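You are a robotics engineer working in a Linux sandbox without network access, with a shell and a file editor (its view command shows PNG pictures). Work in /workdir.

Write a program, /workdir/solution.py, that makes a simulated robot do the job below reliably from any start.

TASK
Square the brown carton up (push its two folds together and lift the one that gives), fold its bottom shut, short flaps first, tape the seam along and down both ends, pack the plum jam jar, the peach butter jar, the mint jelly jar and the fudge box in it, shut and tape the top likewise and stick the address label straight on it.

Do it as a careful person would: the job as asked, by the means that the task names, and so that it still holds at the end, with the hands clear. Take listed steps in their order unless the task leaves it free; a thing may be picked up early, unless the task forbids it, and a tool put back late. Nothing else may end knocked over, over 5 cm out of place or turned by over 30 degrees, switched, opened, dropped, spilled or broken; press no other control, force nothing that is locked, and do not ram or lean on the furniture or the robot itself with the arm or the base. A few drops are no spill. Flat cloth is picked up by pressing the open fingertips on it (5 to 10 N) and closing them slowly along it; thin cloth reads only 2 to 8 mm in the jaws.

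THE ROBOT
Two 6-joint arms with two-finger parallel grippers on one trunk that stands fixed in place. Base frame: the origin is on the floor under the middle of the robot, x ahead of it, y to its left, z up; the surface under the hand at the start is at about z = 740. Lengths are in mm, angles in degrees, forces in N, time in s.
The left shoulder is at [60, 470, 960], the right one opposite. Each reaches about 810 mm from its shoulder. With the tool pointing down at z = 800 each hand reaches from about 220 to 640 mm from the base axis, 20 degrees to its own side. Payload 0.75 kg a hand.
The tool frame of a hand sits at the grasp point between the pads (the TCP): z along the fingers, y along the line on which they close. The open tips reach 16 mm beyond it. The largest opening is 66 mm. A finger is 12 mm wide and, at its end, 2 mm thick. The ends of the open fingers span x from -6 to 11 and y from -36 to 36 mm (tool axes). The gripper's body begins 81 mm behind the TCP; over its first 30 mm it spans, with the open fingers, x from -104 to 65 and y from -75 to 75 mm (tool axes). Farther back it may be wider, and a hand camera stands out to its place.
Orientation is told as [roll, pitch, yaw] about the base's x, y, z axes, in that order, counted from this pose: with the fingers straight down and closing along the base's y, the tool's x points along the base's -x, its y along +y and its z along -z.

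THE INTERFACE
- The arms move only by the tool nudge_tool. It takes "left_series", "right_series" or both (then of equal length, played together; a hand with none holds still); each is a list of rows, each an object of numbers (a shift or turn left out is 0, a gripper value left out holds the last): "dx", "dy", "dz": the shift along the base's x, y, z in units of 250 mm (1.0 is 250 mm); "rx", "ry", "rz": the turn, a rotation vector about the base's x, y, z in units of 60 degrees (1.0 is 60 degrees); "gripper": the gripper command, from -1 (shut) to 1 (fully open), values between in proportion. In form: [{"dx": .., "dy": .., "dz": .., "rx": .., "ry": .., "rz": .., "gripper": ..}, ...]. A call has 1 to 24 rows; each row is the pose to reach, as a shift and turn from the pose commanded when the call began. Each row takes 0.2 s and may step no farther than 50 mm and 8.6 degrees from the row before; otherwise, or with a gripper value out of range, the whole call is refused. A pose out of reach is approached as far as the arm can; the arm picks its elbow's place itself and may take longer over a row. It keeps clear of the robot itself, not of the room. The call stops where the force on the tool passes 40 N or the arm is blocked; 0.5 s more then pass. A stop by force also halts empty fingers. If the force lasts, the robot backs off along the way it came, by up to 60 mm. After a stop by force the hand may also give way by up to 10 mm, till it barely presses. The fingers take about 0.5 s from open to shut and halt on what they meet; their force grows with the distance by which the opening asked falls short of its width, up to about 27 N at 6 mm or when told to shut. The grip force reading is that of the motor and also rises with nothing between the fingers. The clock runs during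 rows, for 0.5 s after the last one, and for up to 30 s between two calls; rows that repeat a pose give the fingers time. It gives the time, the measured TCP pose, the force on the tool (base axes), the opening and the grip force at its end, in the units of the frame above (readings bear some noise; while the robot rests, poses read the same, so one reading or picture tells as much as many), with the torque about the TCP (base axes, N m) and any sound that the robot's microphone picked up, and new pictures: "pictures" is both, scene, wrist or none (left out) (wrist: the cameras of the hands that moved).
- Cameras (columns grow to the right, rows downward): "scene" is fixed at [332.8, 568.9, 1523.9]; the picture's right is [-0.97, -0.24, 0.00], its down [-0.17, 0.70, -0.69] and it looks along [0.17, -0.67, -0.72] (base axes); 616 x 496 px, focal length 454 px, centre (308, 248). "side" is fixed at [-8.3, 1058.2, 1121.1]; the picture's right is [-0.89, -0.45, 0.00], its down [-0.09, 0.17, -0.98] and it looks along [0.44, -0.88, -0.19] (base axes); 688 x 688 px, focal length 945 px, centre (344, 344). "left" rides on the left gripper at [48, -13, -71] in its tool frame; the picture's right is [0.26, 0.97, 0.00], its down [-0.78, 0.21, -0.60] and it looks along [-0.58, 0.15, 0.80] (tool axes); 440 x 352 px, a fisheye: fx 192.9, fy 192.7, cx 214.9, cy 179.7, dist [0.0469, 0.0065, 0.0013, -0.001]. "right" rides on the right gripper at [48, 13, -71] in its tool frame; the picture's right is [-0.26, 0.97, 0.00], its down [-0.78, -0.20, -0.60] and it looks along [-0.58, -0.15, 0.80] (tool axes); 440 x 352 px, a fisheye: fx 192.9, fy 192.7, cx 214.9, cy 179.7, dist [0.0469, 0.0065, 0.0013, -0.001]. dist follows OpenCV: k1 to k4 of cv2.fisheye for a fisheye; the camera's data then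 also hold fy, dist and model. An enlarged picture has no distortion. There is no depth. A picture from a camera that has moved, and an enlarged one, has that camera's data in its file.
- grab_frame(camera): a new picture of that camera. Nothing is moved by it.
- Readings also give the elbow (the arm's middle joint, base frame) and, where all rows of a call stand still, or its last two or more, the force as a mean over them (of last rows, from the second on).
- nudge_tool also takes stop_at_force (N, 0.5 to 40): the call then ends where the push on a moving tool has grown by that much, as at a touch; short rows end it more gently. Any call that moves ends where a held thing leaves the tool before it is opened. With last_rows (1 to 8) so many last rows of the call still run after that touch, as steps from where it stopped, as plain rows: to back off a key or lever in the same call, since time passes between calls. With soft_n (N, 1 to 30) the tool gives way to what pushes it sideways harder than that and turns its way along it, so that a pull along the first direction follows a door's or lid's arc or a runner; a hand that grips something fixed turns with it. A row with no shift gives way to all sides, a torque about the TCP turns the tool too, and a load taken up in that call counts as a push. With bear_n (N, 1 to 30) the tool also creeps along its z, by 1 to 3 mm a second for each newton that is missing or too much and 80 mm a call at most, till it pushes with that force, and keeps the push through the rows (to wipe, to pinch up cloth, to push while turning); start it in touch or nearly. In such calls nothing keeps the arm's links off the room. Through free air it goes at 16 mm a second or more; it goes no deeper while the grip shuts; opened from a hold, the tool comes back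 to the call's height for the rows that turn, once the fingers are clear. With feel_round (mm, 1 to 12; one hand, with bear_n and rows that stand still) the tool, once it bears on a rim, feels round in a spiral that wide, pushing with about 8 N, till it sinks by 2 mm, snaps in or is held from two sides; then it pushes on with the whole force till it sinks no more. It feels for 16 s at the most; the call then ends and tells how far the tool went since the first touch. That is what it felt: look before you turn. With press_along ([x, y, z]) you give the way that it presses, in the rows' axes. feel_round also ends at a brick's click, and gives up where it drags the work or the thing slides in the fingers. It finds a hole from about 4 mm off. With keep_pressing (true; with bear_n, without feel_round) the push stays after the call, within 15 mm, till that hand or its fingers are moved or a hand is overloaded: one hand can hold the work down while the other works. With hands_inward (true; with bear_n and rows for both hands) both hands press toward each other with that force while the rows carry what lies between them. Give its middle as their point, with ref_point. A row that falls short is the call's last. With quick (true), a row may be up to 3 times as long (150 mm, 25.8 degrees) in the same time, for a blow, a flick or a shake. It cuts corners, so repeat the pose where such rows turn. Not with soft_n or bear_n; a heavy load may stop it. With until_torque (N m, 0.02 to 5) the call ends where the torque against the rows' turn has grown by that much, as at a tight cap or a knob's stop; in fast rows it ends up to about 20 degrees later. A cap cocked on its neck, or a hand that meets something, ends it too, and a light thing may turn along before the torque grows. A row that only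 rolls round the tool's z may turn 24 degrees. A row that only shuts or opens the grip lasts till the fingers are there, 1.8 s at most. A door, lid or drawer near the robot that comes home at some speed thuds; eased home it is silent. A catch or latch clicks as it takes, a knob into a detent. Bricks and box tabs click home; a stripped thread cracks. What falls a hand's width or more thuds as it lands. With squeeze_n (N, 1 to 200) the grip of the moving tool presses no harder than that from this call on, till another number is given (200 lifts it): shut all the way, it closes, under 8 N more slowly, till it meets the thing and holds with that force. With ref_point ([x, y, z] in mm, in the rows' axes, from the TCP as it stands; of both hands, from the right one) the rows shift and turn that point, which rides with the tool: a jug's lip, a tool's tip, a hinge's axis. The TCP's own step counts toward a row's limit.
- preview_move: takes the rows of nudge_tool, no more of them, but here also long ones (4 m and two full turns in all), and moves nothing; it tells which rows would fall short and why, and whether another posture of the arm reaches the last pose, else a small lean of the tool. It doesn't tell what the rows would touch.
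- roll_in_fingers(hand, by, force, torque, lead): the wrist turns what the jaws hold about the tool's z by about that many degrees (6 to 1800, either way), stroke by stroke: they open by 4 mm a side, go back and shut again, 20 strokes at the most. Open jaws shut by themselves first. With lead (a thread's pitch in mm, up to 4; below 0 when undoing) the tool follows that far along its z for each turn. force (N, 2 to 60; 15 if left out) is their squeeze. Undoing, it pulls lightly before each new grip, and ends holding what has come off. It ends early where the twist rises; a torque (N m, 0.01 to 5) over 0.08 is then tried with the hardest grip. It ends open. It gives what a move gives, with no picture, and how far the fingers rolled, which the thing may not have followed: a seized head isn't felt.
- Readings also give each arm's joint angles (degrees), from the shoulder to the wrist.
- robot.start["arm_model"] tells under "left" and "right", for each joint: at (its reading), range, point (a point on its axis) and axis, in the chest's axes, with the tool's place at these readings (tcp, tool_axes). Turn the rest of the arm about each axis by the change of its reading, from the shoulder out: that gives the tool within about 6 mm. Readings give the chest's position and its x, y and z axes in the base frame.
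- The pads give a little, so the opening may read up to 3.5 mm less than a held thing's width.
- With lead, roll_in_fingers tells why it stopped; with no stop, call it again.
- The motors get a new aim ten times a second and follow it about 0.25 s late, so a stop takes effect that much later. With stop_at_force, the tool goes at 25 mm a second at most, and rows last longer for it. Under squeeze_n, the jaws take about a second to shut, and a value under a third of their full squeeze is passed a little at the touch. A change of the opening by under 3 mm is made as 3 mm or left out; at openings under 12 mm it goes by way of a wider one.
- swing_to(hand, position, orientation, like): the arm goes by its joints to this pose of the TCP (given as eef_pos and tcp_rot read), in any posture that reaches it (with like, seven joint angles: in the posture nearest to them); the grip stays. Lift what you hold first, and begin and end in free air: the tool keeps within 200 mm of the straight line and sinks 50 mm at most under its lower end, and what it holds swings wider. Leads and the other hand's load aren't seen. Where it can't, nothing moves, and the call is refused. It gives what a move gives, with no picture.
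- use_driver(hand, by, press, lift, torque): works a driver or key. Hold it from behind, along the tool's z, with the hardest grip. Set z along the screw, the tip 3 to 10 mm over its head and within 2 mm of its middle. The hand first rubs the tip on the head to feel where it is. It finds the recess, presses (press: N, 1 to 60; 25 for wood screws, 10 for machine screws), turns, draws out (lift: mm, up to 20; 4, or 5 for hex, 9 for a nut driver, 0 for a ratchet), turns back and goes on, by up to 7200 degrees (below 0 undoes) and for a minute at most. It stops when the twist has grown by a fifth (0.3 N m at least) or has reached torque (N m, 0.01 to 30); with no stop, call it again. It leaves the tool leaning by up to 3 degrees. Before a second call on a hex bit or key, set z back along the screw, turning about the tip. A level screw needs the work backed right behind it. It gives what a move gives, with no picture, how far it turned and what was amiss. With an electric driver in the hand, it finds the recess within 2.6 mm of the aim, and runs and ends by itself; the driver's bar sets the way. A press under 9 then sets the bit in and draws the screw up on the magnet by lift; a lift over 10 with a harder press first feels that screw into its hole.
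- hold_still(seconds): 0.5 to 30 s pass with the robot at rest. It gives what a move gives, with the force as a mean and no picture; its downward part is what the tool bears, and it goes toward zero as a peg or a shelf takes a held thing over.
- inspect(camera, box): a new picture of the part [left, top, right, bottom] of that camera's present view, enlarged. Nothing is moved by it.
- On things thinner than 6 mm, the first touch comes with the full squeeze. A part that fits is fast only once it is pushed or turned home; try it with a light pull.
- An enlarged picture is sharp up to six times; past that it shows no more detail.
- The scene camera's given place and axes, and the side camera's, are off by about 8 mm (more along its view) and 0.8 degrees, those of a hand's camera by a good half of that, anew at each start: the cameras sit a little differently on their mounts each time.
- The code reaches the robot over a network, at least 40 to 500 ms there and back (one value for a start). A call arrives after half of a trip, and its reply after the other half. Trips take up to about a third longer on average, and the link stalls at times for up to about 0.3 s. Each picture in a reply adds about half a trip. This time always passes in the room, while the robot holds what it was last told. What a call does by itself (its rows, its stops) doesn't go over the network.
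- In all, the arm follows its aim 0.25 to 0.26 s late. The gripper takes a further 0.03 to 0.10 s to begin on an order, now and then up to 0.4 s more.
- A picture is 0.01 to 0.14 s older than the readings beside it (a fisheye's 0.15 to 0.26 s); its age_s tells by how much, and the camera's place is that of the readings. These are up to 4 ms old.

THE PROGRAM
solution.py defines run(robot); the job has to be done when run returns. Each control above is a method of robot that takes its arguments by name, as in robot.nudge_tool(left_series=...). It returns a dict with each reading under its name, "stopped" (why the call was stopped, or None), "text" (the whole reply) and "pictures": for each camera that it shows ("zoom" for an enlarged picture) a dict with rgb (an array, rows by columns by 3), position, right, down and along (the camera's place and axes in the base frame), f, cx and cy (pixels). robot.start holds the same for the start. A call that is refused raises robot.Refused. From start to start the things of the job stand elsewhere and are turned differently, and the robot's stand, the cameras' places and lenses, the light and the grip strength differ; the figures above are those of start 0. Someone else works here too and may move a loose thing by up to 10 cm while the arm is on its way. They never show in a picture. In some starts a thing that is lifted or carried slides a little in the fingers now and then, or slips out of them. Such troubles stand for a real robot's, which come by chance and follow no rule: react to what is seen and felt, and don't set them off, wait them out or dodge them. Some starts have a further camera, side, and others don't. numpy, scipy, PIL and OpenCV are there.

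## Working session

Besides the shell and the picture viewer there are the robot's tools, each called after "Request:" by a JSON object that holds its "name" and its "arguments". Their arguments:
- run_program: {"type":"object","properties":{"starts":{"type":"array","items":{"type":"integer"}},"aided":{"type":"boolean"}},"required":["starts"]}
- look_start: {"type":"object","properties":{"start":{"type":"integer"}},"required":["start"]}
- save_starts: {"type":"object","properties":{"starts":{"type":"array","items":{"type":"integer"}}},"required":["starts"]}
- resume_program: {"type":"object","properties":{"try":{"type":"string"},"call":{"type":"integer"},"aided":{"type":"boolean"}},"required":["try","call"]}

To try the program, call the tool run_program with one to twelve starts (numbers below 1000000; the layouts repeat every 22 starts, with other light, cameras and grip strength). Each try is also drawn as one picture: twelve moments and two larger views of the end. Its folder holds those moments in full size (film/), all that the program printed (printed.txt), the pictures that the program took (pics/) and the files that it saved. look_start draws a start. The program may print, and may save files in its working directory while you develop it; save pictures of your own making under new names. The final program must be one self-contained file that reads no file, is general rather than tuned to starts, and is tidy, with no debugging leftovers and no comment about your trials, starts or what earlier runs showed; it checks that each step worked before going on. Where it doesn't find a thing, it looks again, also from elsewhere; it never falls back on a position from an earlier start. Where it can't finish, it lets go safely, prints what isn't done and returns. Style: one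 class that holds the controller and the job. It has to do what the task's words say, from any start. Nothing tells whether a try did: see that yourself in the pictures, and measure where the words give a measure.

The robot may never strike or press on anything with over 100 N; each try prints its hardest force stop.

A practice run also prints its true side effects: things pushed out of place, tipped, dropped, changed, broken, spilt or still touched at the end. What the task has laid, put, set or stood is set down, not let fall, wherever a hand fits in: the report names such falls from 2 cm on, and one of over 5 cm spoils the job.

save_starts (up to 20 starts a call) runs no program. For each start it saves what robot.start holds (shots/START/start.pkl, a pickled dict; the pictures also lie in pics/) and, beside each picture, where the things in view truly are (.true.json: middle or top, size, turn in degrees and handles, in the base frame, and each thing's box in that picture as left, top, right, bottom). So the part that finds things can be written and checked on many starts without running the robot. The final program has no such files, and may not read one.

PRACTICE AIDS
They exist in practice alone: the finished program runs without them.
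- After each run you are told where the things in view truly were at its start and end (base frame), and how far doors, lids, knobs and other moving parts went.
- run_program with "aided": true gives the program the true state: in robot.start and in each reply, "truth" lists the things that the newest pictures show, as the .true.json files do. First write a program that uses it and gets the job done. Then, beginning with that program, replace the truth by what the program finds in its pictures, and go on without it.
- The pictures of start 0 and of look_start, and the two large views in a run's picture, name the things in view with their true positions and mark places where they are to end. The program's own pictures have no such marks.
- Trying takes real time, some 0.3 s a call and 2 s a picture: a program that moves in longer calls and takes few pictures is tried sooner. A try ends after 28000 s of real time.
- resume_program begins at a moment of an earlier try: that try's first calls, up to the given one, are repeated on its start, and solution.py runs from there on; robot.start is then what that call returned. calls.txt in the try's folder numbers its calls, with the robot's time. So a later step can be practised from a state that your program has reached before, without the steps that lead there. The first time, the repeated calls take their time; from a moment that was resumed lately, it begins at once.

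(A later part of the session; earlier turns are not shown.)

```bash
cd /workdir; wc -l src/*.py exp/dev.py
```

```text
  238 src/a_geometry.py
  191 src/b_control.py
   86 src/c_calibrate.py
   90 src/d_see.py
   21 src/j_find.py
  198 src/k_open.py
  173 src/m_pack.py
  148 src/n_shut.py
   98 src/o_tape.py
   54 src/p_label.py
   38 src/x_job.py
  142 exp/dev.py
 1477 total
```

```bash
cd /workdir; cat src/a_geometry.py src/b_control.py src/c_calibrate.py
```

```text
"""Builds a flat carton up, packs it, tapes it shut and labels it.

Lengths are in mm and angles in degrees. A pose is a pair (position, rotation matrix) in the
base frame; a waypoint may add the opening of the jaws as a third item.
"""
import itertools
import math

import cv2
import numpy as np
from scipy.optimize import least_squares
from scipy.spatial.transform import Rotation


def vec(*values):
    return np.array(values, float)


X, Y, Z = np.eye(3)
DOWN = np.diag([-1., 1., -1.])
SIGN = {'left': 1, 'right': -1}
SIDE = {k: side for side, k in SIGN.items()}
SHOULDER = {'left': vec(60, 470, 960), 'right': vec(60, -470, 960)}
UPPER_ARM, FOREARM, HAND, FINGERTIP = 305.9, 300., 199.7, 16.
FINGER_TAPER = 18
JOINT_LOW = vec(-175, -104, 2, -175, -105, -175)
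JOINT_HIGH = vec(175, 70, 178, 175, 126, 175)
# Friction and sag leave each joint within this band round its command, before any load.
PLAY_LOW = vec(-.12, -.3, -.05, -.2, 0, -.17)
PLAY_HIGH = vec(.15, .75, .75, .2, .3, .15)
TABLE = 740.
PLATFORM = 185, 835  # front edge and top of the robot's own stand


def unit(v):
    v = np.asarray(v, float)
    return v / np.linalg.norm(v, axis=-1, keepdims=True)


def cos_sin(angle):
    return math.cos(math.radians(angle)), math.sin(math.radians(angle))


def bearing(v):
    return math.degrees(math.atan2(v[1], v[0]))


def wrap(angle, period=360):
    return (angle + period / 2) % period - period / 2


def rx(angle):
    c, s = cos_sin(angle)
    return np.array([[1, 0, 0], [0, c, -s], [0, s, c]])


def ry(angle):
    c, s = cos_sin(angle)
    return np.array([[c, 0, s], [0, 1, 0], [-s, 0, c]])


def rz(angle):
    c, s = cos_sin(angle)
    return np.array([[c, -s, 0], [s, c, 0], [0, 0, 1]])


def from_rotvec(v):
    return Rotation.from_rotvec(v, degrees=True).as_matrix()


def to_rotvec(rot):
    return Rotation.from_matrix(rot).as_rotvec(degrees=True)


def blend(a, b, t):
    return a[0] + (b[0] - a[0]) * t, from_rotvec(to_rotvec(b[1] @ a[1].T) * t) @ a[1]


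def apart(a, b):
    """Distance and angle between two poses."""
    return np.linalg.norm(a[0] - b[0]), np.linalg.norm(to_rotvec(a[1] @ b[1].T))


def hand(heading, pitch=90, roll=0):
    """Fingers pointing along `heading`, `pitch` below level, rolled about their own axis.

    Unrolled, the jaws close on a level line and the camera hangs on the near, lower side.
    """
    return rz(heading) @ ry(pitch - 90) @ DOWN @ rz(roll)


def tips_at(point, rot, *opening):
    return (point - rot[:, 2] * FINGERTIP, rot) + opening


def forward(side, q):
    k = -SIGN[side]
    waist = rz(k * q[0])
    elbow = SHOULDER[side] + waist @ ry(q[1] - 78.79) @ X * UPPER_ARM
    forearm = waist @ ry(q[1] + q[2] - 90)
    end = forearm @ rx(k * q[3]) @ ry(q[4]) @ rx(k * q[5])
    rot = np.c_[-end[:, 2], end[:, 1], end[:, 0]]
    return elbow + forearm[:, 0] * FOREARM + rot[:, 2] * HAND, rot


def inverse(side, point, rot):
    """Joint angles for both postures of the wrist; a wrist out of reach is drawn in."""
    k = -SIGN[side]
    wrist = point - rot[:, 2] * HAND - SHOULDER[side]
    d = min(np.linalg.norm(wrist), UPPER_ARM + FOREARM - 1)
    rise = math.degrees(math.atan2(wrist[2], math.hypot(wrist[0], wrist[1])))
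    up = math.degrees(math.acos((UPPER_ARM**2 + d * d - FOREARM**2) / (2 * UPPER_ARM * d)))
    down = math.degrees(math.acos((FOREARM**2 + d * d - UPPER_ARM**2) / (2 * FOREARM * d)))
    arm = [k * bearing(wrist), 78.79 - rise - up, 11.21 + up + down]
    m = (rz(bearing(wrist)) @ ry(down - rise)).T @ np.c_[rot[:, 2], rot[:, 1], -rot[:, 0]]
    bend = math.degrees(math.acos(np.clip(m[0, 0], -1, 1)))
    first, last = bearing((-m[2, 0], m[1, 0])), bearing((m[0, 2], m[0, 1]))
    return [vec(*arm, k * first, bend, k * last),
            vec(*arm, k * wrap(first + 180), -bend, k * wrap(last + 180))]


def joint_room(q):
    return min((q - JOINT_LOW).min(), (JOINT_HIGH - q).min())


def reach(side, point, rot):
    return np.linalg.norm(point - rot[:, 2] * HAND - SHOULDER[side])


def shoulder_load(q, payload):
    """Torque in N m that the arm and a payload in kg put on the shoulder."""
    upper, fore = UPPER_ARM * cos_sin(q[1] - 78.79)[0], FOREARM * cos_sin(q[1] + q[2] - 90)[0]
    tool = (ry(q[1] + q[2] - 90) @ rx(q[3]) @ ry(q[4]))[0, 0]
    return (2.29 * upper + 1.42 * fore + 100 * tool + payload * (upper + fore + HAND * tool)) / 102


def within_reach(side, pose):
    """The pose, with the hand leant toward its shoulder as far as the arm needs."""
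    point, rot = pose[:2]
    for _ in range(30):
        if reach(side, point, rot) < 590:
            break
        rot = from_rotvec(2 * unit(np.cross(rot[:, 2], point - SHOULDER[side]))) @ rot
    return (point, rot) + pose[2:]


def hand_outline(side, pose, opening):
    """Points on fingers, rail, cameras and wrist, for keeping the hand off things."""
    half = [(x * k, opening / 2 + y, z) for k in (1, -1)
            for x, y, z in ((6, 2, 16), (15, 13, -12), (24, 24, -40), (22, 24, -72))]
    half += [(x * k, y, z) for k in (1, -1) for x, y, z in (
        (15, 75, -80), (23, 40, -80), (30, 0, -80), (15, 75, -102), (30, 30, -140), (35, 35, -200))]
    half += [(-100, 21, -92), (-110, 21, -118), (-80, 21, -102), (-50, 21, -112)]
    lens = [(x, y - 13 * SIGN[side], z) for y in (-15, 15) for x, z in ((65, -74), (44, -60))]
    return pose[0] + np.r_[half, np.array(half) * (1, -1, 1), lens] @ pose[1].T


def outside(points, x, y, half_x, half_y, rounding):
    """How far points lie outside a rounded rectangle, seen from above."""
    out = np.abs(points[..., :2] - (x, y)) - (half_x, half_y)
    return np.linalg.norm(np.maximum(out, 0), axis=-1) + np.minimum(out.max(-1), 0) - rounding


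def level_grid(centre, half_x, half_y, step):
    x, y = (np.arange(-(half // step), half // step + 1) * step for half in (half_x, half_y))
    return np.stack(np.meshgrid(x, y, [0], indexing='ij'), -1)[:, :, 0] + centre


def block_distance(points, blocks, centre, yaw):
    """Least distance from points to a thing made of rounded blocks; below 0 inside it."""
    local = (points - (*centre[:2], TABLE)) @ rz(yaw)
    least = math.inf
    for *shape, height in blocks:
        least = min(least, np.maximum(outside(local, *shape), local[:, 2] - height).min())
    return least


def rectangle(half_x, half_y, z=0):
    """Points all round a level rectangle."""
    t = np.linspace(-1, 1, 12, endpoint=False)
    ring = np.r_[np.c_[t, t * 0 + 1], np.c_[t * 0 + 1, -t]]
    return np.c_[np.r_[ring, -ring] * (half_x, half_y), np.full(48, z)]


def on_flap(hinge, angle, radius, out=0):
    """Distance from the carton's middle, and height, of a point on the outer face of a flap."""
    c, s = cos_sin(angle)
    return hinge - radius * s + (2 + out) * c, radius * c + (2 + out) * s


CARTON, GUN, FEEDER, FUDGE = 'brown carton', 'tape gun', 'label feeder', 'fudge box'
LABEL = 'address label'
JARS = 'plum jam jar', 'peach butter jar', 'mint jelly jar'
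ITEMS = *JARS, FUDGE
# Each thing as rounded blocks: x and y of the middle, half length, half width, rounding, height.
BLOCKS = {'flat': [(0, 0, 122, 174, 0, 12)], 'tube': [(0, -15, 122, 118, 0, 152)],
          'standing': [(0, 0, 103, 76, 0, 245)], 'inverted': [(0, 0, 103, 76, 0, 174)],
          'lying': [(0, 0, 86, 76, 0, 206)],
          'open': [(0, 0, 103, 76, 0, 174)], 'shut': [(0, 0, 103, 76, 0, 103)],
          GUN: [(33, 7, 0, 0, 54, 58), (-90, -16, 68, 14, 0, 48), (60, -30, 94, 32, 0, 58)],
          FEEDER: [(0, 0, 60, 59, 0, 76)], LABEL: [(0, 0, 38, 57, 0, 76)],
          FUDGE: [(0, 0, 40, 22.5, 0, 40)], **{jar: [(0, 0, 0, 0, 26, 66)] for jar in JARS}}
# Tints against the table: warmth (red over blue), redness and brightness, as logarithms.
BROWN, ORANGE, RED, GOLD = (.45, 0, 0), (.9, 0, -.25), (.85, .8, -.35), (.45, 0, .1)
WHITE, CREAM, SLATE, SHADE = (-.08, 0, .45), (.08, 0, .4), (-.1, 0, -.35), (.45, 0, -.5)
# How each thing looks from above: layers of (height, [rounded rectangle and its tint]).
PATTERNS = {
    CARTON: [(749, [(0, 0, 122, 174, 0, BROWN), (86, 27, 36, 2.5, 0, SHADE),
                    (-86, 27, 36, 2.5, 0, SHADE)])],
    GUN: [(795, [(33, 7, 0, 0, 53, ORANGE), (33, 7, 0, 0, 36, RED)]),
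          (775, [(-92, -17, 65, 13, 0, RED)])],
    LABEL: [(815, [(0, 26, 52, 52, 0, SLATE), (0, 0, 38, 57, 0, WHITE), (0, -14, 33, 6.5, 0, RED)])],
    FUDGE: [(780, [(0, 0, 40, 22.5, 0, RED), (0, 0, 40, 15.5, 0, CREAM)])],
    **{jar: [(806, [(0, 0, 0, 0, 25, GOLD), (0, 0, 0, 0, 17, WHITE)])] for jar in JARS}}
WIDTHS = {FUDGE: 45, **{jar: 52 for jar in JARS}}
HALF_LENGTH, HALF_WIDTH, HALF_FLAT = 101.5, 74.5, 174.
PACK_PITCH = 62
HOLDING = hand(-75, 38, 180)
# The gun's frame: from the handle's middle toward the roller, toward the roll, and across.
GUN_CENTRE, ROLLER = vec(94.3, 17.2, 0), vec(234, -35, 0)
GUN_GRIP = vec(52, 0, -1), hand(180)
# Joint angles from which a hand's camera sees the table, with every joint well exercised.
TOUR = np.array([
    (50, -15, 125, -45, 40, -115), (75, 25, 75, -65, 100, -120), (45, 15, 70, -15, 45, -160),
    (25, -15, 130, 60, 20, -160), (50, -25, 140, -45, 20, -40), (60, -20, 155, -130, 55, -15),
    (60, 25, 65, -30, 90, -15), (35, 0, 80, -10, 80, 35), (55, 35, 35, -15, 100, 50),
    (25, 35, 40, 50, 95, 40), (-5, 20, 60, 30, 110, -20), (-35, -35, 150, 85, 80, 40),
    (0, -15, 105, 0, 70, 0)], float)


class Unfinished(Exception):
    """A step could not be done."""


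class Bumped(Unfinished):
    """A hand met something that stopped it."""


class CartonPacker:
    """Controls both arms and does the job with them."""

    def __init__(self, robot):
        self.robot = robot
        self.reply = robot.start
        # Per arm: 6 joint offsets, 3 shoulder shifts, 3 camera shifts, 3 camera turns.
        self.errors = {side: np.zeros(15) for side in SIGN}
        self.payload = {side: 0. for side in SIGN}
        self.restart_from_readings()
        self.things = {}
        self.table_tint = {side: np.zeros(3) for side in SIGN}
        self.shape, self.skew = 'flat', 0.
        self.flat_place = self.swept = self.gun_home = self.gun_grip = None

    # ------------------------------------------------------------------ arms

    def joints(self, side):
        return np.delete(vec(*self.reply[side + '_joint angles']), 2)

    def true_pose(self, side, q):
        point, rot = forward(side, q + self.errors[side][:6])
        return point + self.errors[side][6:9], rot

    def pose(self, side):
        return self.true_pose(side, self.joints(side))

    def goal(self, side):
        return self.true_pose(side, self.aim[side])

    def opening(self, side):
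        return self.reply[side + '_opening']

    def force(self, side):
        return vec(*self.reply[side + '_contact_force'])

    def torque(self, side):
        return vec(*self.reply[side + '_wrist_torque'])

    def postures(self, side, pose):
        error = self.errors[side]
        return [q - error[:6] for q in inverse(side, pose[0] - error[6:9], pose[1])]

    def nearest(self, side, pose, q):
        return min(self.postures(side, pose), key=lambda other: np.abs(other - q).sum())

    def play_band(self, side, q):
        load = shoulder_load(q, self.payload[side]) * vec(0, 1, 0, 0, 0, 0)
        return PLAY_LOW + .08 * load, PLAY_HIGH + .2 * load

    def command(self, side, q, play):
        return forward(side, q - play - self.trim[side])

    def plan_rows(self, paths, speed, turn):
        """Cuts straight paths into rows of (joints, play, command, opening) for each hand."""
        state = {s: (self.aim[s], self.play[s], self.command(s, self.aim[s], self.play[s]))
                 for s in paths}
        begin = {s: self.goal(s) for s in paths}
        rows = []
        for waypoints in zip(*paths.values()):
            ends = dict(zip(paths, waypoints))
            spans = [apart(ends[s], begin[s]) for s in paths]
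            count = math.ceil(max(max(d / speed, a / turn) for d, a in spans) * 5 - .01) or 1
            for i in range(1, count + 1):
                after = {}
                for s in paths:
                    q = self.nearest(s, blend(begin[s], ends[s], i / count), state[s][0])
                    play = np.clip(state[s][1] - 15 * (q - state[s][0]), *self.play_band(s, q))
                    after[s] = q, play, self.command(s, q, play)
                spans = [apart(after[s][2], state[s][2]) for s in paths]
                parts = math.ceil(max(max(d / 48, a / 8.2) for d, a in spans)) or 1
                for j in range(1, parts + 1):
                    rows.append({s: (*after[s][:2], blend(state[s][2], after[s][2], j / parts),
                                     ends[s][2:]) for s in paths})
                state = after
            begin = ends
        return rows

    def move(self, speed=150., turn=35., hold=0, options=None, **paths):
        """Moves one hand or both through waypoints; False if the robot stopped on the way."""
        rows = self.plan_rows(paths, speed, turn)
        rows += rows[-1:] * hold
        for first in range(0, len(rows), 24):
            chunk, series = rows[first:first + 24], {}
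            for s in paths:
                origin, axes = self.command(s, self.aim[s], self.play[s])
                series[s + '_series'] = []
                for _, _, (point, rot), opening in (row[s] for row in chunk):
                    values = np.r_[(point - origin) / 250, to_rotvec(rot @ axes.T) / 60,
                                   np.clip(np.divide(opening, 33) - 1, -1, 1)]
                    names = 'dx', 'dy', 'dz', 'rx', 'ry', 'rz', 'gripper'
                    series[s + '_series'].append(dict(zip(names, values.tolist())))
            self.reply = self.robot.nudge_tool(**series, **(options or {}))
            if self.was_stopped():
                return False
            for s in paths:
                self.aim[s], self.play[s] = chunk[-1][s][:2]
        return True

    def was_stopped(self):
        reason = self.reply['stopped']
        if reason:
            self.restart_from_readings()
            if 'left the tool' not in reason:
                raise Bumped(reason)
        return bool(reason)

    def restart_from_readings(self):
        """At the start, and after a stop, the robot holds its hands where they stand."""
        self.aim = {side: self.joints(side) for side in SIGN}
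        self.play = {side: sum(self.play_band(side, self.aim[side])) / 2 for side in SIGN}
        self.trim = {side: np.zeros(6) for side in SIGN}

    def go(self, side, *waypoints, **how):
        return self.move(**{side: waypoints}, **how)

    def both(self, path, **how):
        """Moves both hands; `path` gives the waypoints for 1 (left) and -1 (right)."""
        return self.move(**{side: path(k) for side, k in SIGN.items()}, **how)

    def shifted(self, side, shift, *opening):
        point, rot = self.goal(side)
        return (point + shift, rot) + opening

    def shift(self, side, shift, *opening, **how):
        return self.go(side, self.shifted(side, shift, *opening), **how)

    def grip(self, side, opening, **options):
        return self.go(side, self.shifted(side, 0, opening), hold=2, options=options)

    def retrim(self, side, trim):
        self.aim[side] = self.aim[side] + trim - self.trim[side]
        self.trim[side] = trim

    def settle(self, *sides, within=1.5):
        """In free air: takes out what the soft joints have left of a move. False if blocked."""
        goals, trims = {s: self.goal(s) for s in sides}, dict(self.trim)
        misses = dict.fromkeys(sides, math.inf)
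        for attempt in range(3):
            before, misses = misses, {s: apart(self.pose(s), goals[s])[0] for s in sides}
            blocked = [s for s in sides if misses[s] > max(5, .85 * before[s])]
            off = blocked or [s for s in sides if misses[s] > within and attempt < 2]
            if not off:
                break
            for s in off:
                self.retrim(s, trims[s] if blocked else self.trim[s] + self.joints(s) - self.aim[s])
            if not self.move(**{s: [goals[s]] for s in off}) or blocked:
                self.trace('! blocked', off)
                return False
        return True

    def tips(self, side):
        point, rot = self.pose(side)
        return point + rot[:, 2] * FINGERTIP

    def span(self):
        return np.linalg.norm(self.tips('left') - self.tips('right'))

    def lower(self, side, height, **how):
        """Goes on down until the hand, as measured, is at this height."""
        return self.shift(side, Z * (height - self.pose(side)[0][2]), speed=40, **how)

    def swing_joints(self, side, q):
        point, rot = forward(side, q)
        angles = Rotation.from_matrix(rot @ DOWN).as_euler('xyz', degrees=True)
        self.reply = self.robot.swing_to(hand=side, position=point.tolist(),
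                                         orientation=angles.tolist(),
                                         like=np.insert(q, 2, 0).tolist())
        if self.was_stopped():
            return False
        self.aim[side] = self.joints(side)
        self.play[side] = np.clip(self.aim[side] - q, *self.play_band(side, q))
        self.trim[side] = self.aim[side] - q - self.play[side]
        return True

    def ease(self, side, q, poses):
        """How far the joints keep from their limits, and the wrist from straight, along a path."""
        least = math.inf
        for a, b in zip(poses, poses[1:]):
            for t in np.linspace(0, 1, 7):
                q = min((q + wrap(other - q) for other in self.postures(side, blend(a, b, t))),
                        key=lambda other: np.abs(other - q).sum())
                least = min(least, joint_room(q), 3 * abs(q[4]))
        return least

    def swing(self, side, pose, *then):
        """Goes to a pose through free air, in the posture that suits the poses that follow."""
        first, second = self.postures(side, pose)
        if then and self.ease(side, first, (pose, *then)) < min(15, self.ease(side, second, (pose, *then))):
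            first = second
        return self.swing_joints(side, first)
    # ------------------------------------------------------------------ cameras

    def look(self, side):
        """A picture from a hand's camera, with the joint angles it was taken at."""
        self.reply = self.robot.hold_still(seconds=.5)
        view = dict(self.robot.grab_frame(camera=side)['pictures'][side])
        view.update(side=side, joints=self.joints(side), opening=self.opening(side))
        point, rot = forward(side, view['joints'])
        view['mount'] = (rot.T @ (view['position'] - point),
                         rot.T @ np.c_[view['right'], view['down'], view['along']])
        return self.place_camera(view)

    def place_camera(self, view):
        error = self.errors[view['side']]
        point, rot = self.true_pose(view['side'], view['joints'])
        view['eye'] = point + rot @ (view['mount'][0] + error[9:12])
        view['axes'] = rot @ from_rotvec(error[12:]) @ view['mount'][1]
        return view

    @staticmethod
    def lens(view, angle):
        """Picture radius, in focal lengths, of a ray `angle` radians off the fisheye's axis."""
        return angle * np.polyval([*view['dist'][::-1], 1], angle * angle)

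    def rays(self, view, pixels):
        """Directions, in the camera's axes, that these pixels look along."""
        flat = (np.asarray(pixels, float) - (view['cx'], view['cy'])) / (view['f'], view['fy'])
        radius = np.linalg.norm(flat, axis=-1, keepdims=True) + 1e-9
        angles = np.linspace(0, 1.6, 800)
        angle = np.interp(radius, self.lens(view, angles), angles)
        return np.concatenate([flat / radius * np.sin(angle), np.cos(angle)], -1)

    def project(self, view, points):
        local = (points - view['eye']) @ view['axes']
        radius = np.linalg.norm(local[..., :2], axis=-1, keepdims=True) + 1e-9
        scale = self.lens(view, np.arctan2(radius, local[..., 2:])) / radius
        return local[..., :2] * scale * (view['f'], view['fy']) + (view['cx'], view['cy'])

    def match_features(self, views):
        """Rays to the same spots from pairs of views: (view, view, ray, ray), as arrays."""
        sift = cv2.SIFT_create(700, contrastThreshold=.015, enable_precise_upscale=True)
        found = []
        for view in views:
            points, marks = sift.detectAndCompute(
                cv2.cvtColor(view['rgb'], cv2.COLOR_RGB2GRAY), None)
            small = [i for i, point in enumerate(points) if point.size < 12]
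            marks = np.sqrt(marks[small] / marks[small].sum(1, keepdims=True))
            found.append((self.rays(view, [points[i].pt for i in small]), marks))
        matches = []
        for i, (rays_i, marks_i) in enumerate(found):
            for j, (rays_j, marks_j) in enumerate(found[:i]):
                unlike = 1 - marks_i @ marks_j.T
                best = unlike.argmin(1)
                least, second = np.partition(unlike, 1, axis=1)[:, :2].T
                on_fingers = np.linalg.norm(rays_i - rays_j[best], axis=1) < .02
                good = ((least < .55 * second) & ~on_fingers
                        & (unlike.argmin(0)[best] == np.arange(len(best))))
                matches += [(i, j, rays_i[k], rays_j[best[k]]) for k in np.flatnonzero(good)]
        return [np.array(column) for column in zip(*matches)]

    def calibrate(self, views):
        """Finds the errors of joints and camera mounts with which all views agree."""
        first, second, rays_a, rays_b = self.match_features(views)
        spread = np.tile(vec(1, .4, .4, 3, 2, 3, 2, 2, 1, 4, 4, 4, .3, .3, .3), 2)

        def misses(x):
            self.errors = {'left': x[:15].copy(), 'right': x[15:].copy()}
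            eyes = np.array([self.place_camera(view)['eye'] for view in views])
            axes = np.array([view['axes'] for view in views])
            a = np.einsum('nij,nj->ni', axes[first], rays_a)
            b = np.einsum('nij,nj->ni', axes[second], rays_b)
            base = unit(eyes[second] - eyes[first])
            across_a, across_b = np.cross(base, a), np.cross(base, b)
            size = np.sqrt((across_a**2 + across_b**2).sum(1) + .01)
            return (across_a * b).sum(1) / size * views[0]['f']

        x = np.zeros(30)
        for gate, scale in ((25, 5), (6, 1.5), (2, .5)):
            kept = np.abs(misses(x)) < gate

            def residuals(x):
                soft = np.sqrt(np.log1p((misses(x)[kept] / scale)**2))
                return np.r_[np.copysign(soft, misses(x)[kept]) * .5, x / spread]
            x = least_squares(residuals, x, x_scale=spread, ftol=1e-4).x
        return np.count_nonzero(np.abs(misses(x)) < 1)
```

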